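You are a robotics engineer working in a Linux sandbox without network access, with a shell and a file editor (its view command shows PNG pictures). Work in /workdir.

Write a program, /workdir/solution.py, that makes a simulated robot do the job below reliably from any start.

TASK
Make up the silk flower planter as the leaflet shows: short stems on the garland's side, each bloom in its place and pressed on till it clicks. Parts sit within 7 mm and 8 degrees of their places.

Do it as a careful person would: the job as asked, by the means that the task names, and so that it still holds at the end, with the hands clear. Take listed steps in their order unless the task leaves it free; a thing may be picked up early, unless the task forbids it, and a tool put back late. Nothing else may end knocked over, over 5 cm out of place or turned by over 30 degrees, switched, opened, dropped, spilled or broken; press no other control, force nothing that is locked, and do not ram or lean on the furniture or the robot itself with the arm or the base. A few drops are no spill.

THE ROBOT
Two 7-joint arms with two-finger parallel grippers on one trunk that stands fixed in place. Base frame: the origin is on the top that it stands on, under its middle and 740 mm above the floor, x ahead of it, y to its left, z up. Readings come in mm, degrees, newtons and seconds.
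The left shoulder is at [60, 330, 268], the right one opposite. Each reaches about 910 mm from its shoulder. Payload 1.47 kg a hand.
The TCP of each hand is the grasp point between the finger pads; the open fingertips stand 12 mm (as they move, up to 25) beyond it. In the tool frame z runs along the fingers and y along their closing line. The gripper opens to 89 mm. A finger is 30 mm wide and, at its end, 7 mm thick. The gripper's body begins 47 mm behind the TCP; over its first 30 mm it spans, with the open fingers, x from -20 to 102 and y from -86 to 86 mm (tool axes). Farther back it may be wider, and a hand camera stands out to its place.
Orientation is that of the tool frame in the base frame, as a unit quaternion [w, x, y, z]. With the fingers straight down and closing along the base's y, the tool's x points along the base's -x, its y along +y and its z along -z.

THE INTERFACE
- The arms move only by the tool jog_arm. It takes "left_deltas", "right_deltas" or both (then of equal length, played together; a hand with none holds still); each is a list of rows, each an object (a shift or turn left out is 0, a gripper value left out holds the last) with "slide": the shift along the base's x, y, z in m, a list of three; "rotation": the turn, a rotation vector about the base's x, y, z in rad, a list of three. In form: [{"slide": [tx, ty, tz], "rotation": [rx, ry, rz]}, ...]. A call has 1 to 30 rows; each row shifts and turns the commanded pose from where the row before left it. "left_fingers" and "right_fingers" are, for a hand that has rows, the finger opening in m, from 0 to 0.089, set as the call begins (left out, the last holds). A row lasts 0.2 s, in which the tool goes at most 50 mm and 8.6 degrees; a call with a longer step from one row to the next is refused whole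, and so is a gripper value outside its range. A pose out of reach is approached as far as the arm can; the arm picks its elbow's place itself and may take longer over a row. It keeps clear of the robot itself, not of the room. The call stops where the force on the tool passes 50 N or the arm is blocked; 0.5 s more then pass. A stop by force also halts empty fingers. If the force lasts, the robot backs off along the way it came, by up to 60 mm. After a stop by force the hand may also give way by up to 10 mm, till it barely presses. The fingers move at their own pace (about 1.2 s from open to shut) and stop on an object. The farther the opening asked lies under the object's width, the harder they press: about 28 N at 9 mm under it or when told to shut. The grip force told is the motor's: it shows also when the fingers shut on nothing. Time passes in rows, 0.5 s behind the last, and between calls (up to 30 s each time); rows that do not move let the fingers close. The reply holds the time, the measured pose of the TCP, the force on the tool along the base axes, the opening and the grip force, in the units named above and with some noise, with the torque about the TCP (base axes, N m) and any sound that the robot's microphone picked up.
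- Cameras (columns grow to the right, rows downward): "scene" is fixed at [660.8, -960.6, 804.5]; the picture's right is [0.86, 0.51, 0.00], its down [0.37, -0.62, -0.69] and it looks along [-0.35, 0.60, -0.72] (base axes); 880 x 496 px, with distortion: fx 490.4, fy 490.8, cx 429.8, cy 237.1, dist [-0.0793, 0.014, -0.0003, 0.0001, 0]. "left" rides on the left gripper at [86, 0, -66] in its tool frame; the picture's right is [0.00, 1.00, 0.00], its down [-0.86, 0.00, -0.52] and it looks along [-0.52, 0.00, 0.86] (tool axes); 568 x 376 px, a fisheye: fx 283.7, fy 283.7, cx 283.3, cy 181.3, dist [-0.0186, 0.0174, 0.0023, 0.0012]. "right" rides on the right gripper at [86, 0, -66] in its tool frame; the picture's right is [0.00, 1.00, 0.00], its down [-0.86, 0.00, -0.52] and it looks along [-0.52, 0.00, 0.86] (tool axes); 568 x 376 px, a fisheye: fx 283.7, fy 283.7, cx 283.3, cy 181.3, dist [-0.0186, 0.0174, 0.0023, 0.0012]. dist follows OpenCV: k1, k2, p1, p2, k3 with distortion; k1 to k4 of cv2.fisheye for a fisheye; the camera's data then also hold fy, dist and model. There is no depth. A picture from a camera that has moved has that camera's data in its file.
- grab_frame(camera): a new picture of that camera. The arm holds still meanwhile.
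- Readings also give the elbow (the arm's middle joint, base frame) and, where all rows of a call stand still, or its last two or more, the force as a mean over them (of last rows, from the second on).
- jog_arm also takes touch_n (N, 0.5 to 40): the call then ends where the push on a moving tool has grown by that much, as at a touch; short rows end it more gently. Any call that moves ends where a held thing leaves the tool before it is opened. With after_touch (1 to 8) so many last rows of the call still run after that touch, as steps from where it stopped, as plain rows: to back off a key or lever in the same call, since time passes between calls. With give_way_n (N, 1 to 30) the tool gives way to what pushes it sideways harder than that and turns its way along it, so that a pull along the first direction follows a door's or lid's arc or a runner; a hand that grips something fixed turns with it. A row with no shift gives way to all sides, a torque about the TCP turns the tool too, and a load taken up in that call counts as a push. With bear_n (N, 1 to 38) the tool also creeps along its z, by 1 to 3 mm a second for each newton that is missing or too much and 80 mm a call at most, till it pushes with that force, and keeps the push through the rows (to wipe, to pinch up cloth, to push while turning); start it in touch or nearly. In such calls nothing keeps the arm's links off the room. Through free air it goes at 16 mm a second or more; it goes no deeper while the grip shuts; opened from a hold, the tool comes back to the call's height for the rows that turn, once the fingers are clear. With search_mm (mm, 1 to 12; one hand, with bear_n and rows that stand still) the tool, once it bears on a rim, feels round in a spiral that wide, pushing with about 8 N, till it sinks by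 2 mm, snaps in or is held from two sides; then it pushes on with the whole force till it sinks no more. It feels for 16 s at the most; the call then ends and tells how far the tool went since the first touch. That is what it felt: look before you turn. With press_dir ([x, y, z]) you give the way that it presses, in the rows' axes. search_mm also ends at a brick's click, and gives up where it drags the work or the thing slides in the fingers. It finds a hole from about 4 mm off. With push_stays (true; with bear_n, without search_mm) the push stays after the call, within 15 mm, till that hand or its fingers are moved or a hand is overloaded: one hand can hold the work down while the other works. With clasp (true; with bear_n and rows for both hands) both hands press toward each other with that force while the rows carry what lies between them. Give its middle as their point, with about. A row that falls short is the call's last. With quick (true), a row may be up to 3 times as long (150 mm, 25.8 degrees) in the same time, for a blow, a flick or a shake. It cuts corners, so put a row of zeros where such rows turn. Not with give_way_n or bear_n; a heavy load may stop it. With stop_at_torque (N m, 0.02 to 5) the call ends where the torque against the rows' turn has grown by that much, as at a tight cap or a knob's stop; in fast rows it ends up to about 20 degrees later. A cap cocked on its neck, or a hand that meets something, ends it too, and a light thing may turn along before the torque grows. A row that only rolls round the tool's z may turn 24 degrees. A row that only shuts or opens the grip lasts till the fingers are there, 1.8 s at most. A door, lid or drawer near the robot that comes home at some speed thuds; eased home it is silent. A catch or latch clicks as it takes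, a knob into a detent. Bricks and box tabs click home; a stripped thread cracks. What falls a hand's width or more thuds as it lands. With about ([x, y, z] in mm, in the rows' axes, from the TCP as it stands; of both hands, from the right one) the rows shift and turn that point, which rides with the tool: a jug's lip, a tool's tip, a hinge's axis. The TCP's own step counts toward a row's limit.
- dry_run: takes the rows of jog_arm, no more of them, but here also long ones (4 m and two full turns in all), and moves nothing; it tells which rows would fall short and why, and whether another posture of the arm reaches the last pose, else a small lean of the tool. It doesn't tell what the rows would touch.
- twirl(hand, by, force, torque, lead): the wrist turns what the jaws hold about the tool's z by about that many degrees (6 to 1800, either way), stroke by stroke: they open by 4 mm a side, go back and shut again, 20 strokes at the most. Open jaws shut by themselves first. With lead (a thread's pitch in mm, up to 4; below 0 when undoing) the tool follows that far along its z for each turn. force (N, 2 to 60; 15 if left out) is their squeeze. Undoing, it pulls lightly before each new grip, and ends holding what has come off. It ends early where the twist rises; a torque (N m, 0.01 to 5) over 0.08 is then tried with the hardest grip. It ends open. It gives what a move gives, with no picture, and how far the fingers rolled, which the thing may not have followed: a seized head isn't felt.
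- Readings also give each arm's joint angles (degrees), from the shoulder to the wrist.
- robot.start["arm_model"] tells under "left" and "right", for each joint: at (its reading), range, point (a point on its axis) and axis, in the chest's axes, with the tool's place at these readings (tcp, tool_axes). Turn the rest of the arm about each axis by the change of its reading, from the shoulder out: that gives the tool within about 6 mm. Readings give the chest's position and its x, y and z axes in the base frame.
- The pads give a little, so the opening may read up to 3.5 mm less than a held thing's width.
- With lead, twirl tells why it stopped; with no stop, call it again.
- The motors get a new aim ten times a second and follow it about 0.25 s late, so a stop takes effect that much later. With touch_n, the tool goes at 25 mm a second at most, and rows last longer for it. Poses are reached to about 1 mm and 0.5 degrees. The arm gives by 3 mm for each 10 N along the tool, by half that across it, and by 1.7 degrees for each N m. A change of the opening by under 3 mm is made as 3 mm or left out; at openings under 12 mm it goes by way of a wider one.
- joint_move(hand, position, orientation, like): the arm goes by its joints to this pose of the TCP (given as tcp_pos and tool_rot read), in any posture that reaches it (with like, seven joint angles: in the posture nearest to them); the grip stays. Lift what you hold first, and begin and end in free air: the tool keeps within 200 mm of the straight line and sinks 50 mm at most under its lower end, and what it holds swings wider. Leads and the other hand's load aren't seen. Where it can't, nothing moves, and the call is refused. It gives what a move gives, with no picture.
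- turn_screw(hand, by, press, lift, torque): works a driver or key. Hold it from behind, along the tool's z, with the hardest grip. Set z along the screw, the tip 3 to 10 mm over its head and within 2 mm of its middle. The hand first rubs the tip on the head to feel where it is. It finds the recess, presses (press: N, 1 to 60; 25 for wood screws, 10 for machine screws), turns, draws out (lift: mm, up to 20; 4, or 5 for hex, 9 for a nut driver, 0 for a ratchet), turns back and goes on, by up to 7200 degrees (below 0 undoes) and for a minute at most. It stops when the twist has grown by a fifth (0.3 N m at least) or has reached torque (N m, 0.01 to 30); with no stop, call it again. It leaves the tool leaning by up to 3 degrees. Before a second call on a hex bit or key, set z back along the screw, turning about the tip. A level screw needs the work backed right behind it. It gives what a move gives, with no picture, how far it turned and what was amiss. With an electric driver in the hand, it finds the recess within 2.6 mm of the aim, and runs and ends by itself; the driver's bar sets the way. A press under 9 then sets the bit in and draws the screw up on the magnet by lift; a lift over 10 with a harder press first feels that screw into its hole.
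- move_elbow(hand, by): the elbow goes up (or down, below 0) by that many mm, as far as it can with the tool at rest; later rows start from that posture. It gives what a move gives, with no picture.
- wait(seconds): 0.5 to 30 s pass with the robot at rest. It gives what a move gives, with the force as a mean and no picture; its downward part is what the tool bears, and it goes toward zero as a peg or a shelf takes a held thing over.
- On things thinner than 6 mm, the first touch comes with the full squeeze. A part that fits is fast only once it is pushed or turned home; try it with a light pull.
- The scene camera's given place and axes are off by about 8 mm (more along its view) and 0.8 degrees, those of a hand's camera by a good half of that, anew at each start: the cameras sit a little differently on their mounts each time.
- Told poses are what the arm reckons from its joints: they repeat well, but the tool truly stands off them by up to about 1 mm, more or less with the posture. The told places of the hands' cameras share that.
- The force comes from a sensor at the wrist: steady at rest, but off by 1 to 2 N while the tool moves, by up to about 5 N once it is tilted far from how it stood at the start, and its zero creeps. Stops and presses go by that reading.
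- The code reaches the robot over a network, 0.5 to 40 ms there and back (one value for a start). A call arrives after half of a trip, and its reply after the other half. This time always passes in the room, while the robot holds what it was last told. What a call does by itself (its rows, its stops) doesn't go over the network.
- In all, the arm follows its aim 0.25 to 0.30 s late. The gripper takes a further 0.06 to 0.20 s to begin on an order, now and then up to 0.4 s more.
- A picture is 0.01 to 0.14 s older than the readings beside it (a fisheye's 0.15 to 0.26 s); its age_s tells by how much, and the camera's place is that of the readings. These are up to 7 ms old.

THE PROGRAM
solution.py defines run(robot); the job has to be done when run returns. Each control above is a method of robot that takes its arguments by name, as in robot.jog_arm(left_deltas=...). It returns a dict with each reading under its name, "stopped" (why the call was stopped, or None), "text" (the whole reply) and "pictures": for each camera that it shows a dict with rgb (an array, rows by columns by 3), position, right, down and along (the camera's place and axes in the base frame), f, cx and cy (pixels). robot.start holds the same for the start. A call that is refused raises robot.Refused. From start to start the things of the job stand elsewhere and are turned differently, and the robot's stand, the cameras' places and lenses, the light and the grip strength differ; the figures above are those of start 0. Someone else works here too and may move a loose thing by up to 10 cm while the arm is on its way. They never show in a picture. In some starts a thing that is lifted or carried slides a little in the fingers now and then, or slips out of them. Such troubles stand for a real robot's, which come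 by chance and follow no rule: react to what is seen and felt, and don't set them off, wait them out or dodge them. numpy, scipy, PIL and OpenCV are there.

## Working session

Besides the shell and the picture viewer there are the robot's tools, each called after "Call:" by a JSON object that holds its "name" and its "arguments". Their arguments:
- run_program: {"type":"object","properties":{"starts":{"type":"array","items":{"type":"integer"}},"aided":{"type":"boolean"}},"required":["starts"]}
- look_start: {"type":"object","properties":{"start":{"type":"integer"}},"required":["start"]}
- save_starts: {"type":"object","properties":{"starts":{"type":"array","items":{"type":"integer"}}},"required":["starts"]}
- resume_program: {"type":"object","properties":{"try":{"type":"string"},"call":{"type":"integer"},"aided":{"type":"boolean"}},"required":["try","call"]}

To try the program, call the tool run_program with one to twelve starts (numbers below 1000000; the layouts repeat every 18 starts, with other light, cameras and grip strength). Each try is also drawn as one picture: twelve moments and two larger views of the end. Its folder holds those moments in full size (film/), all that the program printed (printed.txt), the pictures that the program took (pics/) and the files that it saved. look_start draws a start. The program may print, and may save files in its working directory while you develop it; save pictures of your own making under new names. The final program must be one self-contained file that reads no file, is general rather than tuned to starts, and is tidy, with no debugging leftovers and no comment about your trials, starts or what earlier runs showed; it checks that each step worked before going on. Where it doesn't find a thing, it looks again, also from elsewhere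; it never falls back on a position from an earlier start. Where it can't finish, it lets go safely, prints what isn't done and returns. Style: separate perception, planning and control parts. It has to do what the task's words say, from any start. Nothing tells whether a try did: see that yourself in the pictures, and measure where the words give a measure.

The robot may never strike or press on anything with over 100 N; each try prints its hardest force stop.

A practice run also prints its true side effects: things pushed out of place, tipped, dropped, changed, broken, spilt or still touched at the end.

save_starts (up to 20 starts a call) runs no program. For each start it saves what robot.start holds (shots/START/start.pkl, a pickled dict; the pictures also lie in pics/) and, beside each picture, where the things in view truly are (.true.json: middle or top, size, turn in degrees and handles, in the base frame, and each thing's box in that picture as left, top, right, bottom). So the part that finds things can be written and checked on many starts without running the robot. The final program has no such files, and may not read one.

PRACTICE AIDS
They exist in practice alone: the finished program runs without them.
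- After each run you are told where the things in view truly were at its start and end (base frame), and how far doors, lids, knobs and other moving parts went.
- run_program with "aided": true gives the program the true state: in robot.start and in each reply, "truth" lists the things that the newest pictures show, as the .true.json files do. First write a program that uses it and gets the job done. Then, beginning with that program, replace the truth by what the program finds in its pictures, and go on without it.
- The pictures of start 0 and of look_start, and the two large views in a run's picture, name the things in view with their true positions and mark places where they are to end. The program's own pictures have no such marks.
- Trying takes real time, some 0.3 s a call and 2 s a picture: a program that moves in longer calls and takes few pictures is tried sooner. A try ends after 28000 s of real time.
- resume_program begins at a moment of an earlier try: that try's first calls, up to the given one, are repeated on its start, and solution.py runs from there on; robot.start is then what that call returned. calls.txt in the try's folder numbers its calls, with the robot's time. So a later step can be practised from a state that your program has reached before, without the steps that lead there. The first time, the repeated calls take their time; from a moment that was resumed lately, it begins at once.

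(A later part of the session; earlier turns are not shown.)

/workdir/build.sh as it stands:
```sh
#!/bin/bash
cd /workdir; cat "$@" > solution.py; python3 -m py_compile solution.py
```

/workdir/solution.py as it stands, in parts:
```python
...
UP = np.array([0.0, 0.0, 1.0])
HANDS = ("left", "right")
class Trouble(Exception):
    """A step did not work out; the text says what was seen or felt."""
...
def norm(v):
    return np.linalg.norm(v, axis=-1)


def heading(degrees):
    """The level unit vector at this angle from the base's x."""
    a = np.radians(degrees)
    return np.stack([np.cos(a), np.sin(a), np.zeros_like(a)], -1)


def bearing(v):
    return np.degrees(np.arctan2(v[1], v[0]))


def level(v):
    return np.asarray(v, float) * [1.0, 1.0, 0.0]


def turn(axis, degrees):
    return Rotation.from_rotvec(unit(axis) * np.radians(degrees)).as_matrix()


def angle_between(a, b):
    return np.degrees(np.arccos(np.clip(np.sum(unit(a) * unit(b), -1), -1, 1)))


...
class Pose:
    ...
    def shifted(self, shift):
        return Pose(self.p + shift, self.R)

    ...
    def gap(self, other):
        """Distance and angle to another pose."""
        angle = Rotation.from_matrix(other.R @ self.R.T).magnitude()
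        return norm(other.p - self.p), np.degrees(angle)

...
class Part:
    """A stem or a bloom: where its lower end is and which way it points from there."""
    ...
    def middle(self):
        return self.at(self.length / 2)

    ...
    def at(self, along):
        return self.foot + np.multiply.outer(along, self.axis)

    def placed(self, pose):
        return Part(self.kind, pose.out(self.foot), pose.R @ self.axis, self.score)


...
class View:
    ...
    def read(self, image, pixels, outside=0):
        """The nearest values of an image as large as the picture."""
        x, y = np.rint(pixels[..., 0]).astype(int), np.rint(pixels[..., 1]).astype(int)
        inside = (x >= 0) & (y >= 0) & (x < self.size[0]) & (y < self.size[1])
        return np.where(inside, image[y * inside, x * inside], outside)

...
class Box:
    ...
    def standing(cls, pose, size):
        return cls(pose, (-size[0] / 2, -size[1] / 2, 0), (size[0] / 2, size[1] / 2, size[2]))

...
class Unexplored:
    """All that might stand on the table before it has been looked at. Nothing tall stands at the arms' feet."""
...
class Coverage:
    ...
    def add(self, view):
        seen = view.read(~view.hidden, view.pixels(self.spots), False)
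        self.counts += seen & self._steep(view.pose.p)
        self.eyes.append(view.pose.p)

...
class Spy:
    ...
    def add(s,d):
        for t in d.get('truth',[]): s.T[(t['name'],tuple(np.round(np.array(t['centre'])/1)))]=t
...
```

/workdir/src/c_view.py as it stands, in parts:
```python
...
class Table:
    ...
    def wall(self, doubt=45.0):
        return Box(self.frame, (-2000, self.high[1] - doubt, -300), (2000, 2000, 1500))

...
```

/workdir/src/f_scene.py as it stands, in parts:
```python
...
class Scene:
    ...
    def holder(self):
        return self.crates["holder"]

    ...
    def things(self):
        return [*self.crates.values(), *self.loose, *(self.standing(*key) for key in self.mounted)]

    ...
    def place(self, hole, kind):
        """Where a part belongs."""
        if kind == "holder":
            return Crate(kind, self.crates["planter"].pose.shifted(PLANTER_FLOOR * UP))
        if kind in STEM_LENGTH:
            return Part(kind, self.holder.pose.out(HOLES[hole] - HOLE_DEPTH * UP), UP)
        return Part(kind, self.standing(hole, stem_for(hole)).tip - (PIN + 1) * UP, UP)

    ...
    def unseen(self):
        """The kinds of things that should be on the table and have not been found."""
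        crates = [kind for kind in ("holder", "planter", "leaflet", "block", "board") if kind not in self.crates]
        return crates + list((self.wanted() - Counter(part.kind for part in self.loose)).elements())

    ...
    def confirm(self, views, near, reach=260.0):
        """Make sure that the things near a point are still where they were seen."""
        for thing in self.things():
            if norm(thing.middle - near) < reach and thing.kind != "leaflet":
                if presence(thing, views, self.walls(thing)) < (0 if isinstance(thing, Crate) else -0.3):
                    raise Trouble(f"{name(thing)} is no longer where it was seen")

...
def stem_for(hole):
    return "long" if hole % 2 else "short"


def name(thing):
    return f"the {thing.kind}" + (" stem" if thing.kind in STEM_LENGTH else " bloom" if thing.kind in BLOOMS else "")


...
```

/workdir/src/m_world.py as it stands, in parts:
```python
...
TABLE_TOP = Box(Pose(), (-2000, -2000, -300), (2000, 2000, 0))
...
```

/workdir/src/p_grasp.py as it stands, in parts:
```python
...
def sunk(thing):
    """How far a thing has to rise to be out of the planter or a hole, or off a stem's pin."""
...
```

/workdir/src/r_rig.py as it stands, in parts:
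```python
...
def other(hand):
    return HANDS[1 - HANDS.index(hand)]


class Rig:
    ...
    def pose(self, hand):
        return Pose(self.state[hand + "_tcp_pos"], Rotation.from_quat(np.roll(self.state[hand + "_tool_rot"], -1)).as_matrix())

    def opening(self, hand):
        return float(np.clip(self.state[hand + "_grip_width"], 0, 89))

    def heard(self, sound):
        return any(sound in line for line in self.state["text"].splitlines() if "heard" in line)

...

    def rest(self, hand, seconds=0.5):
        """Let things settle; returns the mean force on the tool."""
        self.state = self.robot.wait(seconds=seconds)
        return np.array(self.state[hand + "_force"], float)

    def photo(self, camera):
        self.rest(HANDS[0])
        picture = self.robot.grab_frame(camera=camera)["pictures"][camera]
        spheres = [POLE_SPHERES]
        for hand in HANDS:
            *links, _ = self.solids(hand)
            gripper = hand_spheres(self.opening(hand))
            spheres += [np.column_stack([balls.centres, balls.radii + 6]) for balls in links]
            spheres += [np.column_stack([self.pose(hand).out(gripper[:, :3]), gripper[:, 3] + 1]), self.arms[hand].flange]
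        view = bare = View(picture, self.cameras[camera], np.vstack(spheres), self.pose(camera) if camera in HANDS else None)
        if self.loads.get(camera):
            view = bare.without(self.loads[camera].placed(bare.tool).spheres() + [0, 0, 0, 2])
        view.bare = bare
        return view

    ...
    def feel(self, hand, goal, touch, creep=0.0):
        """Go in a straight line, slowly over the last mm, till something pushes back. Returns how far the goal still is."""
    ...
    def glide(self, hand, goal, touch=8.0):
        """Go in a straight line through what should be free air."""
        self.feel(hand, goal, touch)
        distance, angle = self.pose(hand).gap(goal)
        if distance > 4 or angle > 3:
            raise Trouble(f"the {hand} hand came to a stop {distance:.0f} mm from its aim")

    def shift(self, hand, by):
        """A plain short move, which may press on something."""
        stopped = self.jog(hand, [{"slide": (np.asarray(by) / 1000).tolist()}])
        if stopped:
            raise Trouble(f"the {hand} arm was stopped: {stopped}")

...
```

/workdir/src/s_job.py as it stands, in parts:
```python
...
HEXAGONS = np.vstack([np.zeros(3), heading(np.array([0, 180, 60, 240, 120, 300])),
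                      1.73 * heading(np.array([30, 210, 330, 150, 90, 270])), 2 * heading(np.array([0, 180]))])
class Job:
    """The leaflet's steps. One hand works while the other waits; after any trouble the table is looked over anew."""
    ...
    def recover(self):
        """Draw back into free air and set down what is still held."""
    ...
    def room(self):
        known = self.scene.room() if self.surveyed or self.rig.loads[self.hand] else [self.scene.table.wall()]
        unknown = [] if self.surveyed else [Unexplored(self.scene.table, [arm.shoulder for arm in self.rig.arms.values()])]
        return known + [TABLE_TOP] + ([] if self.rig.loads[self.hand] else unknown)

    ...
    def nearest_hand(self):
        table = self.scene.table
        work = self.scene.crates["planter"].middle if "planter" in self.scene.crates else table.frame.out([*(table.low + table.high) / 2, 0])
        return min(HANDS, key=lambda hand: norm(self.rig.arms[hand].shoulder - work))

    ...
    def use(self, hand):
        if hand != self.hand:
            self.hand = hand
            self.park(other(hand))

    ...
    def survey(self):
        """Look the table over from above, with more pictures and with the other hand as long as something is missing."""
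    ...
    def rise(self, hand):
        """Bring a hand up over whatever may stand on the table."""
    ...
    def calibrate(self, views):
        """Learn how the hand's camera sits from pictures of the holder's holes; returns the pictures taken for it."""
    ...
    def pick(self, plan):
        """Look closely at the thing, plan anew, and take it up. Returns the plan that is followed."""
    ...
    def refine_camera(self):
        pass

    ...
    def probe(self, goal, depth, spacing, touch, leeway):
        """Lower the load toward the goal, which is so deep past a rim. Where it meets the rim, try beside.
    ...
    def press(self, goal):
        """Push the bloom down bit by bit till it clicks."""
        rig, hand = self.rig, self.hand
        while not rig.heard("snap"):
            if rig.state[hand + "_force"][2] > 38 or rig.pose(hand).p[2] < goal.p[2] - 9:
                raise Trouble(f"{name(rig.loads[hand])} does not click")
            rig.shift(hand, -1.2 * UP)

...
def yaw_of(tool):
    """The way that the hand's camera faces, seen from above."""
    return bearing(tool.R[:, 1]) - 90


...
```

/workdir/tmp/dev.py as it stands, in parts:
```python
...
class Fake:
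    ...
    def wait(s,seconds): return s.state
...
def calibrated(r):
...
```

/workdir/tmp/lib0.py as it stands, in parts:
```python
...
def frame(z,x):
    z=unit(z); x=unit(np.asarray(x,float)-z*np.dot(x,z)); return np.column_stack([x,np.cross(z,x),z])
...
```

```bash
cd /workdir && cat src/s_job.py; cat tmp/col1.py | head -80; cat tmp/dev.py
```

```text
WIDTHS = {"holder": (52, 59), "long": (3.5, 11), "short": (3.5, 11), **dict.fromkeys(BLOOMS, (34, 49))}
SAFE_HEIGHT = 325.0
HEXAGONS = np.vstack([np.zeros(3), heading(np.array([0, 180, 60, 240, 120, 300])),
                      1.73 * heading(np.array([30, 210, 330, 150, 90, 270])), 2 * heading(np.array([0, 180]))])


class Job:
    """The leaflet's steps. One hand works while the other waits; after any trouble the table is looked over anew."""
    MOST_TROUBLES, MOST_MOVES = 14, 45

    def __init__(self, robot):
        self.rig = Rig(robot)
        self.scene = self.hand = self.hold = None
        self.surveyed, self.calibrated, self.way_back = False, set(), []

    # ---- The whole job

    def run(self):
        troubles = 0
        for _ in range(self.MOST_MOVES):
            try:
                if not self.surveyed:
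                    self.recover()
                    self.survey()
                if self.scene.open_steps():
                    self.advance()
                else:
                    self.check_result()
                    break
            except (Trouble, self.rig.robot.Refused) as trouble:
                print(f"Trouble: {trouble}.")
                self.surveyed, troubles = False, troubles + 1
                if troubles > self.MOST_TROUBLES:
                    break
        self.finish()

    def advance(self):
        """Do the next thing that the leaflet asks for, or prepare it."""
        scene, step = self.scene, self.scene.open_steps()[0]
        if scene.seated and not scene.garland_known:
            return self.find_garland()
        shoulder = self.rig.arms[self.nearest_hand()].shoulder
        hole = max(step, key=lambda hole: norm(scene.place(hole, step[hole]).middle - shoulder))
        plan = self.pick(self.planner().next_move(step[hole], scene.place(hole, step[hole])))
        if not plan.mounting:
            self.set_down([plan.place])
        elif step[hole] == "holder":
            self.seat_holder(plan)
        elif step[hole] in STEM_LENGTH:
            self.plant_stem(plan, hole)
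        else:
            self.press_bloom(plan, hole)

    def check_result(self):
        """Look the finished planter over from both ends of its front."""
        self.use(self.nearest_hand())
        middle = self.scene.holder.pose.out((0, 0, 150))
        views = self.inspect(middle, 270, 45, bearing(self.scene.holder.pose.R[:, 1]))
        for key in self.scene.mounted:
            if presence(self.scene.standing(*key), views, self.scene.walls()) < 0:
                raise Trouble(f"{name(self.scene.mounted[key])} is not at hole {key[0]}")

    def finish(self):
        try:
            self.recover()
            if self.scene and self.hand:
                self.park(self.hand)
        except (Trouble, self.rig.robot.Refused) as trouble:
            print(f"The hand stays where it is: {trouble}.")
        steps = self.scene.open_steps() if self.scene else STEPS
        print("Not done: " + ", ".join(kind for step in steps for kind in step.values()) if steps else "The planter is made up.")

    def recover(self):
        """Draw back into free air and set down what is still held."""
        rig, hand = self.rig, self.hand
        if hand is None:
            return
        if rig.loads[hand] and not self.holding():
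            rig.loads[hand] = None
        while self.way_back:
            rig.feel(hand, self.way_back.pop(), 15.0)
        if rig.loads[hand]:
            held = rig.loads[hand].placed(rig.pose(hand))
            self.set_down(resting_places(self.scene, held, rig.arms[hand].shoulder))

    # ---- Arms

    def room(self):
        known = self.scene.room() if self.surveyed or self.rig.loads[self.hand] else [self.scene.table.wall()]
        unknown = [] if self.surveyed else [Unexplored(self.scene.table, [arm.shoulder for arm in self.rig.arms.values()])]
        return known + [TABLE_TOP] + ([] if self.rig.loads[self.hand] else unknown)

    def space(self):
        return self.rig.space(self.hand, self.room())

    def nearest_hand(self):
        table = self.scene.table
        work = self.scene.crates["planter"].middle if "planter" in self.scene.crates else table.frame.out([*(table.low + table.high) / 2, 0])
        return min(HANDS, key=lambda hand: norm(self.rig.arms[hand].shoulder - work))

    def planner(self):
        """A planner that counts on the working arm making way for the other."""
        rig, stations = self.rig, {}
        for hand in (self.nearest_hand(), other(self.nearest_hand())):
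            rest = rig.solids(other(hand))[:None if hand == self.hand else 1]
            stations[hand] = Space(rig.arms[hand], hand_spheres(50), [], CAMERA_POLE + rest), rig.joints(hand)
        return Planner(self.scene, stations)

    def park(self, hand):
        table, space = self.scene.table, self.rig.space(hand, self.room())
        middle = table.frame.into(self.rig.arms[self.nearest_hand()].shoulder)[0]
        work = Box(table.frame, (middle - 420, table.low[1] + 140, 0), (middle + 420, table.high[1] - 150, 600))
        self.rig.travel(space, parking(space, self.rig.joints(hand), work))

    def use(self, hand):
        if hand != self.hand:
            self.hand = hand
            self.park(other(hand))

    def holding(self):
        low, high = WIDTHS[self.rig.loads[self.hand].kind]
        return low < self.rig.opening(self.hand) < high and self.rig.state[self.hand + "_grip_force"] > 5

    # ---- Looking

    def inspect(self, target, distance, slant, yaw, sides=(-1, 1), near=None):
        """Close pictures of a point from either side of a yaw, in postures like the one given."""
        rig, views = self.rig, []
        for side in sides:
            space = self.space()
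            poses, costs = viewpoints(target, distance, slant, yaw, side, [view.pose.p for view in views])
            found = best_posture(space, rig.joints(self.hand) if near is None else near, poses, costs)
            if found:
                rig.travel(space, found[1])
                views.append(rig.photo(self.hand))
        if not views:
            raise Trouble("no free place is found to look from")
        return views

    def survey(self):
        """Look the table over from above, with more pictures and with the other hand as long as something is missing."""
        rig = self.rig
        overview = rig.photo("scene")
        if self.scene is None:
            feet = [Turned(level(arm.shoulder), UP, [(0, 75), (300, 75)]) for arm in rig.arms.values()]
            self.scene = Scene(find_table(overview), CAMERA_POLE + feet)
        scene = self.scene
        for hand in HANDS:
            self.rise(hand)
        coverage, views = Coverage(spots_to_survey(overview, scene.table, [arm.shoulder for arm in rig.arms.values()])), []
        near = self.nearest_hand()
        for hand, most in ((near, 9), (other(near), 4), (near, 6), (other(near), 5)):
            self.use(hand)
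            views += self.sweep(coverage, most)
            if hand not in self.calibrated:
                views += self.calibrate(views)
            scene.take_stock([view for view in views if any(view.camera is rig.cameras[known] for known in self.calibrated)])
            if not scene.unseen():
                break
            coverage.wanted += 1
        needed = ["holder", "planter"] + [kind for step in scene.open_steps()[:1] for kind in step.values()]
        if any(kind not in [thing.kind for thing in [*scene.crates.values(), *scene.loose]] for kind in needed):
            raise Trouble("not found: " + ", ".join(scene.unseen()))
        self.surveyed = True

    def rise(self, hand):
        """Bring a hand up over whatever may stand on the table."""
        rig = self.rig
        space = rig.space(hand, (self.scene.room() if self.scene.crates else [self.scene.table.wall()]) + [TABLE_TOP])
        pose = rig.pose(hand)
        lack = SAFE_HEIGHT - 12 - (pose.out(space.tool_spheres[:, :3])[:, 2] - space.tool_spheres[:, 3]).min()
        if lack > 0 and lack < 60 and follow(space, rig.joints(hand), [pose.shifted(lack * UP)]) is not None:
            rig.glide(hand, pose.shifted(lack * UP))
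        elif lack > 0:
            poses = [looking(level(pose.p) + shift + 440 * UP, 0, 25, yaw) for yaw in range(0, 360, 45) for shift in 90 * HEXAGONS[:7]]
            found = best_posture(space, rig.joints(hand), poses)
            if found:
                rig.travel(space, found[1])

    def sweep(self, coverage, most):
        rig, hand = self.rig, self.hand
        rig.fingers(hand, WIDE_OPEN)
        views = [rig.photo(hand)]
        coverage.add(views[0])
        for _ in range(most):
            posture = coverage.next_posture(self.space(), rig.joints(hand), views[0])
            if posture is None:
                break
            rig.travel(self.space(), posture)
            views.append(rig.photo(hand))
            coverage.add(views[-1])
        return views

    def calibrate(self, views):
        """Learn how the hand's camera sits from pictures of the holder's holes; returns the pictures taken for it."""
        camera = self.rig.cameras[self.hand]
        for view in views:
            view.renew()
        floor = PLANTER_FLOOR if self.scene.seated else 0.0
        holder = self.scene.holder if self.surveyed else find_crate("holder", views, self.scene.table, floor=floor, least=0.5)
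        if holder is None:
            return []
        top, yaw = holder.pose.out((0, 0, SIZES["holder"][2])), bearing(holder.pose.R[:, 1])
        close = [view for turned in (0, 120, 240) for view in self.inspect(top, 210 if self.surveyed else 330, 20, yaw + turned, sides=(0,))]
        own = [view for view in views if view.camera is camera] + close
        for reach in (18, 5):
            holder, count = fit_holes(holder, own, [camera], reach)
            for view in own:
                view.renew()
        if count >= 8:
            self.calibrated.add(self.hand)
        return close

    def find_garland(self):
        self.use(self.nearest_hand())
        planter, views = self.scene.crates["planter"], []
        shoulder = self.rig.arms[self.hand].shoulder
        for side, along in itertools.product((1, -1), (0, 1)):
            inward = planter.pose.R[:, 1] * np.sign(planter.pose.R[:, 1] @ (planter.middle - shoulder)) * side
            views += self.inspect(planter.middle - 38 * inward, 210, 52, bearing(inward), sides=(along,))
            self.scene.confirm(views[-1:], planter.middle)
            self.scene.turn_to_garland(views)
            if self.scene.garland_known:
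                return
        raise Trouble("the garland is not seen on either side")

    # ---- Picking

    def pick(self, plan):
        """Look closely at the thing, plan anew, and take it up. Returns the plan that is followed."""
        rig, scene, hand = self.rig, self.scene, plan.hand
        self.use(hand)
        self.refine_camera()
        views = self.inspect(plan.thing.middle, 200, self.slant_for(plan.thing), yaw_of(plan.pick.goal), near=plan.pick.posture)
        scene.confirm(views, plan.thing.middle)
        thing = scene.restudy(plan.thing, views)
        plan = self.planner().transfer(hand, thing, plan.place, plan.mounting)
        if plan is None:
            raise Trouble(f"{name(thing)} lies otherwise than it seemed")
        self.hold, visit = plan.hold, plan.pick
        rig.fingers(hand, self.hold.opening)
        rig.travel(self.space(), visit.posture)
        view = rig.photo(hand)
        scene.confirm([view], thing.middle)
        self.way_back = [visit.aside]
        self.grip(visit.goal, thing)
        rig.loads[hand] = thing.placed(rig.pose(hand).inverse())
        scene.remove(thing)
        self.way_back = [visit.aloft, visit.above]
        self.withdraw()
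        if not self.holding():
            raise Trouble(f"{name(thing)} did not come along")
        return plan

    def refine_camera(self):
        pass

    @staticmethod
    def slant_for(thing):
        return 20 if thing.kind == "holder" else 55 if thing.kind in BLOOMS or thing.lean < 45 else 28

    def grip(self, goal, thing):
        rig, hand = self.rig, self.hand
        short = rig.feel(hand, goal, 5.0, creep=8)
        if short > 3.5 or rig.pose(hand).gap(goal)[0] > 4.5:
            raise Trouble(f"the fingers came to a stop {short:.0f} mm short of {name(thing)}")
        if rig.state["stopped"]:
            rig.shift(hand, 1.5 * UP)
        low, high = WIDTHS[thing.kind]
        width = rig.fingers(hand, self.hold.squeeze)
        if not low < width < high or rig.state[hand + "_grip_force"] < 5:
            rig.fingers(hand, self.hold.opening)
            raise Trouble(f"the fingers closed to {width:.0f} mm on {name(thing)}")

    def withdraw(self):
        while self.way_back:
            self.rig.glide(self.hand, self.way_back.pop(), touch=12.0)

    # ---- Putting

    def check_load(self, view):
        """Take in how the load lies in the fingers now."""
        rig, hand = self.rig, self.hand
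        load = self.holding() and study_load(rig.loads[hand], view)
        if not load:
            raise Trouble(f"{name(rig.loads[hand])} is not seen in the hand")
        rig.loads[hand] = load
        self.hold = replace(self.hold, load=load)

    def bring(self, places):
        """Carry the load to just above the first of the places that the arm can reach.

        Returns that place, the visit, and a picture from there."""
        rig, hand = self.rig, self.hand
        for place in places:
            space = self.space()
            visit = best_visit(space, rig.joints(hand), put_visits(self.scene.room(), self.hold, place), picking=False)
            if visit:
                rig.travel(space, visit.posture)
                self.way_back = [visit.aloft]
                rig.glide(hand, visit.above)
                view = rig.photo(hand)
                self.check_load(view)
                self.scene.confirm([view], place.middle)
                return place, visit, view
        raise Trouble(f"{name(rig.loads[hand])} can't be brought to its place as it is held")

    def aim(self, visit, place):
        """The tool pose, like the visit's, at which the load as it lies now is let go at the place."""
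        held = self.rig.loads[self.hand].placed(visit.goal)
        goal = held.motion_to(drop_point(self.hold, place)) * visit.goal
        distance, angle = goal.gap(visit.goal)
        if distance > 14 or angle > 10:
            raise Trouble(f"{name(place)} has shifted in the hand")
        return goal

    def let_go(self, visit):
        rig, hand = self.rig, self.hand
        rig.fingers(hand, self.hold.opening)
        rig.loads[hand] = None
        self.way_back = [rig.pose(hand).shifted(visit.aside.p - visit.goal.p)]
        self.withdraw()

    def probe(self, goal, depth, spacing, touch, leeway):
        """Lower the load toward the goal, which is so deep past a rim. Where it meets the rim, try beside.

        It counts as in once no more than the leeway is left to go."""
        rig, hand = self.rig, self.hand
        frame = turn(UP, yaw_of(goal))
        for offset in spacing * HEXAGONS @ frame.T:
            aim = goal.shifted(offset)
            rig.glide(hand, aim.shifted((depth + 4) * UP))
            if rig.feel(hand, aim, touch, creep=min(depth + 4, 14) if depth < 15 else 0, slow_start=9) < leeway:
                return
            rig.feel(hand, Pose(level(rig.pose(hand).p) + level(UP) + (aim.p[2] + depth + 4) * UP, aim.R), 20.0)
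        raise Trouble(f"{name(rig.loads[hand])} does not go in")

    def seat_holder(self, plan):
        scene, planter = self.scene, self.scene.crates["planter"]
        views = self.inspect(planter.middle + 26 * UP, 250, 25, yaw_of(plan.put.goal), near=plan.put.posture)
        scene.confirm(views, planter.middle)
        self.check_load(views[-1])
        scene.add(fit_rim(planter, views))
        place, visit, _ = self.bring([scene.place(None, "holder")])
        self.probe(self.aim(visit, place).shifted(-1.5 * UP), sunk(place) + 1.5, 2.5, 5.0, 5.0)
        scene.add(place)
        self.let_go(visit)

    def plant_stem(self, plan, hole):
        scene, kind = self.scene, plan.thing.kind
        top = scene.holder.pose.out(HOLES[hole])
        views = self.inspect(top, 200, 28, yaw_of(plan.put.goal), near=plan.put.posture)
        scene.confirm(views, top)
        self.check_load(views[-1])
        scene.restudy_holder(views)
        place, visit, view = self.bring([scene.place(hole, kind)])
        depth = sunk(drop_point(self.hold, place))
        self.probe(self.aim(visit, place), depth, 3.5, 3.5, max(depth - 14, 3))
        scene.mount(hole, place)
        self.let_go(visit)
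        self.check_stem(hole, visit)

    def check_stem(self, hole, visit):
        """Make sure that a stem has sunk to the bottom of its hole."""
        scene, kind = self.scene, stem_for(hole)
        place = scene.place(hole, kind)
        views = self.inspect(place.at(place.length - 45), 190, 60, yaw_of(visit.goal))
        stem, share, _ = best_stem(place.middle, UP, views, scene.walls(), [kind])
        if share < 0.25 or norm(stem.tip - place.tip) > 6:
            del scene.mounted[hole, kind]
            raise Trouble(f"{name(place)} does not stand at the bottom of hole {hole}")
        scene.mount(hole, stem)

    def press_bloom(self, plan, hole):
        rig, scene, hand, kind = self.rig, self.scene, self.hand, plan.thing.kind
        tip = scene.standing(hole, stem_for(hole)).tip
        views = self.inspect(tip - 15 * UP, 170, 58, yaw_of(plan.put.goal), near=plan.put.posture)
        scene.confirm(views, tip)
        self.check_load(views[-1])
        scene.restudy_stem(hole, views)
        _, visit, view = self.bring([scene.place(hole, kind)])
        scene.restudy_stem(hole, views + [view] * 3)
        place = scene.place(hole, kind)
        goal = self.aim(visit, place)
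        self.probe(goal, sunk(place), 2.5, 3.0, 5.5)
        self.press(goal)
        scene.mount(hole, place)
        self.let_go(visit)

    def press(self, goal):
        """Push the bloom down bit by bit till it clicks."""
        rig, hand = self.rig, self.hand
        while not rig.heard("snap"):
            if rig.state[hand + "_force"][2] > 38 or rig.pose(hand).p[2] < goal.p[2] - 9:
                raise Trouble(f"{name(rig.loads[hand])} does not click")
            rig.shift(hand, -1.2 * UP)

    def set_down(self, places):
        """Put the load on the table."""
        rig, hand = self.rig, self.hand
        place, visit, _ = self.bring(places)
        rig.feel(hand, self.aim(visit, place).shifted(-1.0 * UP), 3.5, creep=10)
        self.scene.add(place)
        self.let_go(visit)


def yaw_of(tool):
    """The way that the hand's camera faces, seen from above."""
    return bearing(tool.R[:, 1]) - 90


def run(robot):
    Job(robot).run()
import pickle,time
def tpart(t):
    ax=heading(t['yaw'])*np.sin(np.radians(t['tilt']))+UP*np.cos(np.radians(t['tilt']))
    kind=t['name'].split()[0]; p=Part(kind,np.zeros(3),ax); c=np.array(t['centre'],float)
    if p.is_stem and t['tilt']>45: c=c+5.5*unit(UP-ax*ax[2])
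    p.foot=c-ax*p.length/2; return p
def troom(T):
    room=[]
    for t in T:
        c=np.array(t['centre'],float); n=t['name']
        if 'leaflet' in n:
            P=upright(level(c),t['yaw']); room.append(Box(P*Pose((0,-96,0),turn([1,0,0],-27)),(-212,-2,0),(212,120,299)))
        elif n.endswith('stem') or n=='silk bloom':
            p=tpart(t); room.append(Turned(p.foot,p.axis,p.outline))
        else: room.append(Box.standing(upright(level(c),t['yaw']),t['size']))
    return room
class Spy:
    def __init__(s,r): s.r=r; s.start=r.start; s.Refused=r.Refused; s.T={}; s.add(r.start); s.last=None
    def add(s,d):
        for t in d.get('truth',[]): s.T[(t['name'],tuple(np.round(np.array(t['centre'])/1)))]=t
    def __getattr__(s,n):
        def f(**k):
            d=getattr(s.r,n)(**k)
            if n=='grab_frame': s.add(d); s.last=d['pictures'][k['camera']]
            if n=='joint_move':
                dv=np.abs(np.array(d[k['hand']+'_joint angles'])-k['like']).max()
                if dv>15: print('dev',round(dv),np.round(k['like']),d[k['hand']+'_joint angles'])
            return d
        return f
def run(robot):
    robot=Spy(robot); rig=Rig(robot); log=[]
    def photo(c,tag):
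        v=rig.photo(c); log.append(dict(cam=c,tag=tag,pic=robot.last,state={k:x for k,x in rig.state.items() if k not in('pictures','truth')})); return v
    try:
        v=photo('scene','scene'); table=find_table(v)
        print(bearing(table.frame.R[:,1]),table.low,table.high)
        room=furniture(table,45)+[Unexplored(table,[a.shoulder for a in rig.arms.values()])]
        middle=table.frame.out([*((table.low+table.high)/2),0])
        near,far=sorted(HANDS,key=lambda h:norm(level(rig.arms[h].shoulder)-middle))
        for h in HANDS:
            z=rig.pose(h).p[2]
            if z<325: rig.shift(h,(325-z)*UP)
        g=np.stack(np.meshgrid(np.arange(table.low[0],table.high[0],40),np.arange(table.low[1]+20,table.high[1]-150,40),[0]),-1).reshape(-1,3)
        g=table.frame.out(g); g=g[(g[:,0]>-30)&(norm(g-level(rig.arms[near].shoulder))<780)]
        lg=table.frame.into(g); work=Box(table.frame,lg.min(0)+[120,120,0],lg.max(0)+[-120,0,600])
        cov=Coverage(g); cands=cov.candidates()
        def park(h,room):
            sp=rig.space(h,room); rig.travel(sp,parking(sp,rig.joints(h),work)); print('parked',h,rig.pose(h).p,rig.joints(h))
        def sweep(h,n):
            sample=photo(h,'survey'); cov.add(sample)
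            for k in range(n):
                t=time.time()
                gains=np.array([cov.gain(P,sample) for P in cands]); ok=np.flatnonzero(gains>25)
                if not len(ok): break
                sp=rig.space(h,room); r=best_posture(sp,rig.joints(h),[cands[i] for i in ok],-200*gains[ok]/gains.max())
                if r is None: break
                t1=time.time()-t
                rig.travel(sp,r[1]); cov.add(photo(h,'survey')); 
        def orbit(h,target,dist,slant,yaws,tag,spread=(0,-20,20,-40,40)):
            room2=furniture(table,45)+troom(robot.T.values())
            for y in yaws:
                sp=rig.space(h,room2); c=[(looking(target,dist+dd,slant+ds,y+d),abs(d)+abs(ds)+dd/2) for d in spread for ds in (0,-12,12) for dd in (0,50)]
                r=best_posture(sp,rig.joints(h),*zip(*c))
                if r is None: print('no view',h,tag,y); continue
                rig.travel(sp,r[1]); photo(h,tag)
        def lift(h):
            z=rig.pose(h).p[2]
            if z<325: rig.shift(h,(325-z)*UP)
        H=lambda n:[t for t in robot.T.values() if n in t['name']]
        sweep_far_first=False
        park(far,room); sweep(near,9)
        hc=np.array(H('holder')[0]['centre'])+31*UP; hy=H('holder')[0]['yaw']
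        orbit(near,hc,210,20,[hy+90,hy+210,hy+330],'calib')
        P=H('planter')[0] if 'leaflet' not in H('planter')[0]['name'] else H('garland')[0]
        orbit(near,np.array(P['centre'],float),220,48,[P['yaw']+90,P['yaw']-90],'garland')
        rng=np.random.default_rng(1)
        for name in ('long stem','silk bloom'):
            ts=sorted(H(name),key=lambda t:-t['tilt'] if name=='silk bloom' else t['tilt']); t=ts[0]; p=tpart(t)
            c=p.at(70) if p.is_stem else p.middle
            y=t['yaw'] if p.is_stem and t['tilt']>20 else bearing(c-rig.arms[near].shoulder)
import sys,pickle,glob,time,os
SRC=sorted(glob.glob('/workdir/src/*.py'))
for f in SRC: exec(compile(open(f).read(),f,'exec'))
np.set_printoptions(suppress=True,precision=2,linewidth=200)
class Fake:
    def __init__(s,model,state): s.start=dict(state,arm_model=model)
    def wait(s,seconds): return s.state
    def grab_frame(s,camera): return {'pictures':{camera:s.pic}}
def load(path):
    D=pickle.load(open(path if path.endswith('.pkl') else path+'/data.pkl','rb')); fk=Fake(D['model'],D['log'][0]['state']); rig=Rig(fk); V=[]
    for l in D['log']:
        fk.state=l['state']; fk.pic=dict(l['pic']); fk.pic['rgb']=cv2.imdecode(l['pic']['rgb'],1)
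        v=rig.photo(l['cam']); v.tag=l['tag']; v.cam=l['cam']; v.tool=rig.pose(l['cam']) if l['cam'] in HANDS else None; V.append(v)
    return rig,V,D['truth']
def mont(ims,nc,sc=1,path='/workdir/tmp/a.png'):
    ims=[cv2.resize(np.clip(i,0,255).astype(np.uint8),None,fx=sc,fy=sc,interpolation=cv2.INTER_AREA if sc<1 else cv2.INTER_CUBIC) for i in ims]
    ims=[i if i.ndim==3 else np.dstack([i]*3) for i in ims]
    h=max(i.shape[0] for i in ims); w=max(i.shape[1] for i in ims)
    ims=[cv2.copyMakeBorder(i,0,h-i.shape[0],0,w-i.shape[1],0) for i in ims]
    while len(ims)%nc: ims.append(ims[0]*0)
    cv2.imwrite(path,np.vstack([np.hstack(ims[k:k+nc]) for k in range(0,len(ims),nc)])[:,:,::-1])
def tpart(t):
    ax=heading(t['yaw'])*np.sin(np.radians(t['tilt']))+UP*np.cos(np.radians(t['tilt']))
    kind=t['name'].split()[0]; p=Part(kind,np.zeros(3),ax); c=np.array(t['centre'],float)
    if p.is_stem and t['tilt']>45: c=c+3*UP
    p.foot=c-ax*p.length/2; return p
PAL=np.zeros((256,3)); 
for b,c in ((TABLE,(110,150,200)),(WHITE,(255,255,255)),(WOOD,(220,160,90)),(OLIVE,(130,160,40)),(GREEN,(0,130,30)),(RED,(230,0,0)),(YELLOW,(255,240,0)),(PURPLE,(150,0,220))): PAL[b]=c
RUNS=['014_start0','015_start7','015_start5','015_start9','015_start12','015_start13','015_start14']
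def calibrated(r):
    rig,V,T=load('/workdir/runs/'+r); table=find_table(V[0]); S=[v for v in V if v.tag=='survey']
    for v in S: v.renew()
    h=find_crate('holder',S,table,least=0.5); C=[v for v in V if v.tag in('survey','calib')]
    for reach in (18,5):
        for cam in [rig.cameras[k] for k in HANDS if k!=V[1].cam]+[V[1].camera]: h,n=fit_holes(h,[v for v in C if v.camera is cam],[cam],reach)
        for v in V: v.renew()
    return rig,V,T,table,h

def report(found,T,name):
    left=[t for t in T if t['name'].endswith(name)]; seen=[]
    for t in left:
        if all(norm(np.array(t['centre'])-u['centre'])>3 for u in seen): seen.append(t)
    for p in found:
        c=p.at(p.length/2); t=min(seen,key=lambda t:norm(c-tpart(t).at(tpart(t).length/2))) if seen else None
        if t is None or norm(c-t['centre'])>25: print('    EXTRA',p.kind,c,getattr(p,'dbg','')); continue
        q=tpart(t); seen.remove(t); e=c-q.at(q.length/2); a=angle_between(p.axis,q.axis)
        if p.is_stem and t['tilt'] in ((86,69,91,93) if q.kind=='long' else (83,)): a=abs(p.lean-t['tilt'])
        bad=(p.is_stem and (p.kind!=q.kind or a>4)) or norm(e)>7.5
        print('    BAD' if bad else '    ok ',p.kind,q.kind,'tilt',t['tilt'],e.round(1),round(a,1),getattr(p,'dbg',''))
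    for t in seen: print('    MISSED',t['name'],t['centre'],t['tilt'])
def overlay(v,things,sc=2,box=None,gain=None):
    im=v.rgb*(gain or min(2.2,235/np.percentile(v.rgb,98)))
    im=cv2.resize(np.clip(im,0,255).astype(np.uint8),None,fx=sc,fy=sc,interpolation=cv2.INTER_CUBIC)
    for t in things:
        P,N,k=silhouette(v.pose.p,[s.corners() for s,_,_ in t.pieces()],4 if isinstance(t,Crate) else 1.5)
        for x,y in (v.pixels(P)+0.5)*sc-0.5:
            if 0<=x<im.shape[1]-1 and 0<=y<im.shape[0]-1: im[int(y+.5),int(x+.5)]=(255,0,255)
    if box is not None:
        c=((v.pixels(box[0])+.5)*sc).astype(int); h=box[1]; im=cv2.copyMakeBorder(im,2*h,2*h,2*h,2*h,0); c=np.clip(c,-h,[im.shape[1]-3*h,im.shape[0]-3*h])
        im=im[c[1]+h:c[1]+3*h,c[0]+h:c[0]+3*h]
    return im
```

```bash
cd /workdir && python3 - <<'EOF'
import re
p='src/s_job.py'; s=open(p).read()
def rep(a,b,cnt=1):
    global s
    assert s.count(a)>=1,(a,)
    s=s.replace(a,b,cnt)
rep('''        self.surveyed, self.calibrated, self.way_back = False, set(), []
''','''        self.surveyed, self.way_back = False, []
        self.calibrated, self.refined = set(), set()
''')
rep('''        troubles = 0
        for _ in range(self.MOST_MOVES):
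            try:
                if not self.surveyed:
                    self.recover()
                    self.survey()
''','''        troubles, in_doubt = 0, True
        for _ in range(self.MOST_MOVES):
            try:
                if in_doubt:
                    self.recover()
                    self.survey()
                    in_doubt = False
''')
rep("self.surveyed, troubles = False, troubles + 1","in_doubt, troubles = True, troubles + 1")
rep('''        shoulder = self.rig.arms[self.nearest_hand()].shoulder
        hole = max(''','''        if scene.seated and not scene.mounted:
            for hand in (other(self.hand), self.hand):
                self.refine_camera(hand)
        shoulder = self.rig.arms[self.nearest_hand()].shoulder
        hole = max(''')
rep('''        known = self.scene.room() if self.surveyed or self.rig.loads[self.hand] else [self.scene.table.wall()]
        unknown = [] if self.surveyed else [Unexplored(self.scene.table, [arm.shoulder for arm in self.rig.arms.values()])]
        return known + [TABLE_TOP] + ([] if self.rig.loads[self.hand] else unknown)
''','''        if self.surveyed:
            return self.scene.room() + [TABLE_TOP]
        return [self.scene.table.wall(), TABLE_TOP, Unexplored(self.scene.table, [arm.shoulder for arm in self.rig.arms.values()])]
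''')
rep('''        for hand in HANDS:
            self.rise(hand)
''','''        for hand in HANDS:
            self.rise(hand)
        self.surveyed = False
''')
rep('''        self.use(hand)
        self.refine_camera()
''','''        self.refine_camera(hand)
        self.use(hand)
''')
rep('''    def refine_camera(self):
        pass

''','')
rep('''    def find_garland(self):''','''    def refine_camera(self, hand):
        """Calibrate from close by, once, if that hand can get there."""
        if hand not in self.refined and norm(level(self.scene.holder.middle - self.rig.arms[hand].shoulder)) < 820:
            self.use(hand)
            self.calibrate(self.scene.views)
            self.refined.add(hand)

    def find_garland(self):''')
rep('''        if count >= 8:
            self.calibrated.add(self.hand)
''','''        if count >= 8:
            self.calibrated.add(self.hand)
        if self.surveyed:
            self.scene.confirm(close, top)
''')
i=s.index('    def probe('); j=s.index('    def seat_holder')
s=s[:i]+'''    def probe(self, goal, depth, spacing, touch):
        """Lower the load past a rim that lies so far above the goal. Where it meets the rim, try beside.

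        Returns the goal as far aside as it went in."""
        rig, hand = self.rig, self.hand
        for offset in spacing * HEXAGONS @ turn(UP, yaw_of(goal)).T:
            aim = goal.shifted(offset)
            rig.glide(hand, aim.shifted((depth + 4) * UP))
            if rig.feel(hand, aim.shifted((depth - 7) * UP), touch, creep=11) < 2.5:
                return aim
            rig.shift(hand, (aim.p[2] + depth + 4 - rig.pose(hand).p[2]) * UP)
        raise Trouble(f"{name(rig.loads[hand])} does not go in")

    def sink(self, goal, touch, leeway):
        """Lower the load to the goal or till it bears, which must be within the leeway."""
        short = self.rig.feel(self.hand, goal, touch, creep=8)
        if short > leeway:
            raise Trouble(f"{name(self.rig.loads[self.hand])} sticks {short:.0f} mm above its place")

'''+s[j:]
rep("self.probe(self.aim(visit, place).shifted(-1.5 * UP), sunk(place) + 1.5, 2.5, 5.0, 5.0)","self.sink(self.probe(self.aim(visit, place), sunk(place), 2.5, 5.0).shifted(-1.5 * UP), 8.0, 5.0)")
rep("self.probe(self.aim(visit, place), depth, 3.5, 3.5, max(depth - 14, 3))","self.sink(self.probe(self.aim(visit, place), depth, 3.5, 3.5), 4.0, max(depth - 14, 3))")
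rep('''        goal = self.aim(visit, place)
        self.probe(goal, sunk(place), 2.5, 3.0, 5.5)
        self.press(goal)
''','''        idle = rig.force(hand)
        self.press(self.probe(self.aim(visit, place), sunk(place), 2.5, 3.0), idle)
''')
rep('''    def press(self, goal):''','''    def press(self, goal, idle):''')
rep('''rig.state[hand + "_force"][2] > 38''','''norm(rig.force(hand) - idle) > 42''')
rep("        rig.feel(hand, self.aim(visit, place).shifted(-1.0 * UP), 3.5, creep=10)\n","        self.sink(self.aim(visit, place).shifted(-1.0 * UP), 3.5, 14.0)\n")
open(p,'w').write(s)
p='src/r_rig.py'; s=open(p).read()
rep('''    def heard(''','''    def force(self, hand):
        return np.array(self.state[hand + "_force"], float)

    def heard(''')
i=s.index('    def rest('); j=s.index('    def photo')
s=s[:i]+s[j:]
rep("        self.rest(HANDS[0])\n","        self.state = self.robot.wait(seconds=0.5)\n")
open(p,'w').write(s)
EOF
cat > tmp/spy.py <<'EOF'


# ---------------------------------------------------------------- dev only
import time, traceback, pickle
np.set_printoptions(suppress=True, precision=1, linewidth=200)
LOG = []
def say(*a):
    print(f"[{SPY.n:3d} {SPY.t:4.0f}s cpu{time.process_time():4.0f}]", *a)
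def tpart(t):
    ax = heading(t['yaw']) * np.sin(np.radians(t['tilt'])) + UP * np.cos(np.radians(t['tilt']))
    kind = t['name'].split()[0]; p = Part(kind, np.zeros(3), ax); c = np.array(t['centre'], float)
    if p.is_stem and t['tilt'] > 45: c = c + 3 * UP
    p.foot = c - ax * p.length / 2
    return p
def vs(thing):
    T = SPY.truth
    if not T: return ''
    if isinstance(thing, Crate):
        ts = [t for t in T if thing.kind in t['name'] and ('leaflet' in t['name']) == (thing.kind == 'leaflet')]
        if not ts: return 'no truth'
        t = ts[0]
        return f"err {thing.middle - t['centre']} yaw {(bearing(thing.pose.R[:, 0]) - t['yaw'] + 90) % 180 - 90:.2f} tilt {angle_between(thing.pose.R[:, 2], UP):.1f}/{t.get('tilt')}"
    ts = [t for t in T if t['name'].endswith('stem' if thing.is_stem else 'bloom')]
    if not ts: return 'no truth'
    c = thing.at(thing.length / 2)
    q = min((tpart(t) for t in ts), key=lambda q: norm(q.at(q.length / 2) - c))
    return f"err mid {c - q.at(q.length / 2)} foot {thing.foot - q.foot} tip {thing.tip - q.tip} lean {thing.lean:.1f}/{q.lean:.0f}"
class Spy:
    def __init__(s, r):
        s.r = r; s.start = r.start; s.Refused = r.Refused; s.truth = r.start.get('truth'); s.n = 0; s.t = 0; s.verbose = False; s.pics = 0
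    def __getattr__(s, n):
        def f(**k):
            try: d = getattr(s.r, n)(**k)
            except s.Refused as e:
                say('REFUSED', n, str(e)[:150]); raise
            s.n += 1; s.t = d.get('time_s', s.t)
            if n == 'grab_frame':
                s.truth = d.get('truth'); s.last = d['pictures'][k['camera']]; s.pics += 1
            if n == 'joint_move':
                dv = np.abs(np.array(d[k['hand'] + '_joint angles']) - k['like']).max()
                if dv > 25: say('dev', round(dv), np.round(k['like']), d[k['hand'] + '_joint angles'])
            heard = [l for l in d.get('text', '').splitlines() if 'heard' in l]
            if n == 'jog_arm' and (s.verbose or d.get('stopped') or heard):
                h = 'left' if 'left_deltas' in k else 'right'
                say('   jog', len(k[h + '_deltas']), np.array(d[h + '_tcp_pos']), 'F', np.array(d[h + '_force']), 'w', d[h + '_grip_width'], d[h + '_grip_force'], (d.get('stopped') or '')[:70], heard or '')
            elif d.get('stopped') or heard: say('  ', n, d.get('stopped'), heard)
            return d
        return f
def wrap(cls, name, after=None, before=None):
    orig = getattr(cls, name)
    def f(self, *a, **k):
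        if before: before(self, *a, **k)
        r = orig(self, *a, **k)
        if after: after(self, r, *a, **k)
        return r
    setattr(cls, name, f)
def _photo(rig, v, cam):
    pic = dict(SPY.last); pic['rgb'] = cv2.imencode('.jpg', np.asarray(pic['rgb']), [1, 97])[1]
    v.number = v.bare.number = len(LOG)
    LOG.append(dict(cam=cam, tag=traceback.extract_stack()[-4].name, n=SPY.n, pic=pic, truth=SPY.truth, corr=rig.cameras[cam].correction.copy(),
                    load=rig.loads.get(cam) and dump(rig.loads[cam]), state={k: x for k, x in rig.state.items() if k not in ('pictures', 'truth')}))
def dump(t):
    return (t.kind, t.pose.p, t.pose.R) if isinstance(t, Crate) else (t.kind, t.foot, t.axis)
wrap(Rig, 'photo', _photo)
EVENTS = []
def event(what, scene, **k):
    EVENTS.append(dict(what=what, n=SPY.n, pics=len(LOG), crates=[dump(c) for c in scene.crates.values()], loose=[dump(p) for p in scene.loose],
                       mounted={key: dump(p) for key, p in scene.mounted.items()}, **k))
def _stock(sc, r, views):
    event('stock', sc, views=[v.number for v in views])
    say('stock', len(views), 'views; unseen', sc.unseen(), '|', ' '.join(f"{t.kind}{t.middle.round().astype(int).tolist()}".replace(' ', '') for t in sc.things()))
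wrap(Scene, 'take_stock', _stock)
wrap(Job, 'calibrate', lambda j, r, v: say('calib', j.hand, j.rig.cameras[j.hand].correction.round(2).tolist(), j.hand in j.calibrated))
wrap(Job, 'find_garland', lambda j, r: say('garland', j.scene.garland_known, round(bearing(j.scene.holder.pose.R[:, 0]))))
def plan_text(p):
    return f"{p.hand} {p.thing.kind} {p.thing.middle} -> {p.place.middle} mount {p.mounting} cost {p.hold.cost:.0f}+{p.pick.cost:.0f}+{p.put.cost:.0f} open {p.hold.opening}"
wrap(Planner, 'next_move', lambda s, p, *a: say('PLAN', plan_text(p)), lambda s, kind, place: event('plan', s.scene, kind=kind, place=dump(place)))
wrap(Scene, 'restudy', lambda s, r, t, v: say('restudy', r.kind, 'moved', r.middle - t.middle, vs(r)), lambda s, t, v: event('restudy', s, thing=dump(t), views=[x.number for x in v]))
wrap(Scene, 'restudy_holder', lambda s, r, v: say('holder', vs(s.holder)))
wrap(Scene, 'restudy_stem', lambda s, r, h, v: say('stem', h, vs(s.standing(h, stem_for(h)))), lambda s, h, v: event('restudy_stem', s, hole=h, views=[x.number for x in v]))
wrap(Job, 'check_stem', lambda j, r, h, v: say('stem stands', h, vs(j.scene.standing(h, stem_for(h)))), lambda j, h, v: event('check_stem', j.scene, hole=h))
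wrap(Job, 'pick', lambda j, p, *a: say('picked', plan_text(p), 'w', j.rig.opening(j.hand)))
def _pre(j, v): j._was = j.rig.loads[j.hand]
def _post(j, r, v):
    now = j.rig.loads[j.hand]
    d = f"dfoot {now.foot - j._was.foot} dang {angle_between(now.axis, j._was.axis):.1f}" if isinstance(now, Part) else f"d {now.pose.p - j._was.pose.p} {now.pose.gap(j._was.pose)[1]:.1f}"
    say('load', d, '|', vs(now.placed(v.tool)))
wrap(Job, 'check_load', _post, _pre)
def _on(j, *a, **k): SPY.verbose = True
def _off(j, *a, **k): SPY.verbose = False
wrap(Job, 'probe', None, _on); wrap(Job, 'let_go', None, _off); wrap(Job, 'recover', None, _off); wrap(Job, 'grip', _off, _on)
_init = Trouble.__init__
def _trouble(self, *a):
    _init(self, *a); say('TROUBLE', a[0], [f.name for f in traceback.extract_stack()[-6:-1] if f.name != 'f'])
Trouble.__init__ = _trouble
Job.MOST_TROUBLES = 3
def run(robot):
    global SPY
    SPY = Spy(robot); job = Job(SPY)
    try: job.run()
    except Exception: traceback.print_exc(file=__import__('sys').stdout)
    say('end; pictures', SPY.pics)
    t = job.scene.table
    pickle.dump(dict(log=LOG, events=EVENTS, model=robot.start['arm_model'], table=(t.frame.p, t.frame.R, t.low, t.high), truth=[]), open('data.pkl', 'wb'))
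EOF
./build.sh src/*.py tmp/spy.py && python3 -c "import solution" && python3 -m pyflakes solution.py 2>&1 | head; ls runs | tail -5; df -h /workdir | tail -1
```

```text
python3.13: No module named pyflakes
015_start13
015_start14
015_start5
015_start7
015_start9
/dev/vda        252G  1.8G   80G   3% /
```

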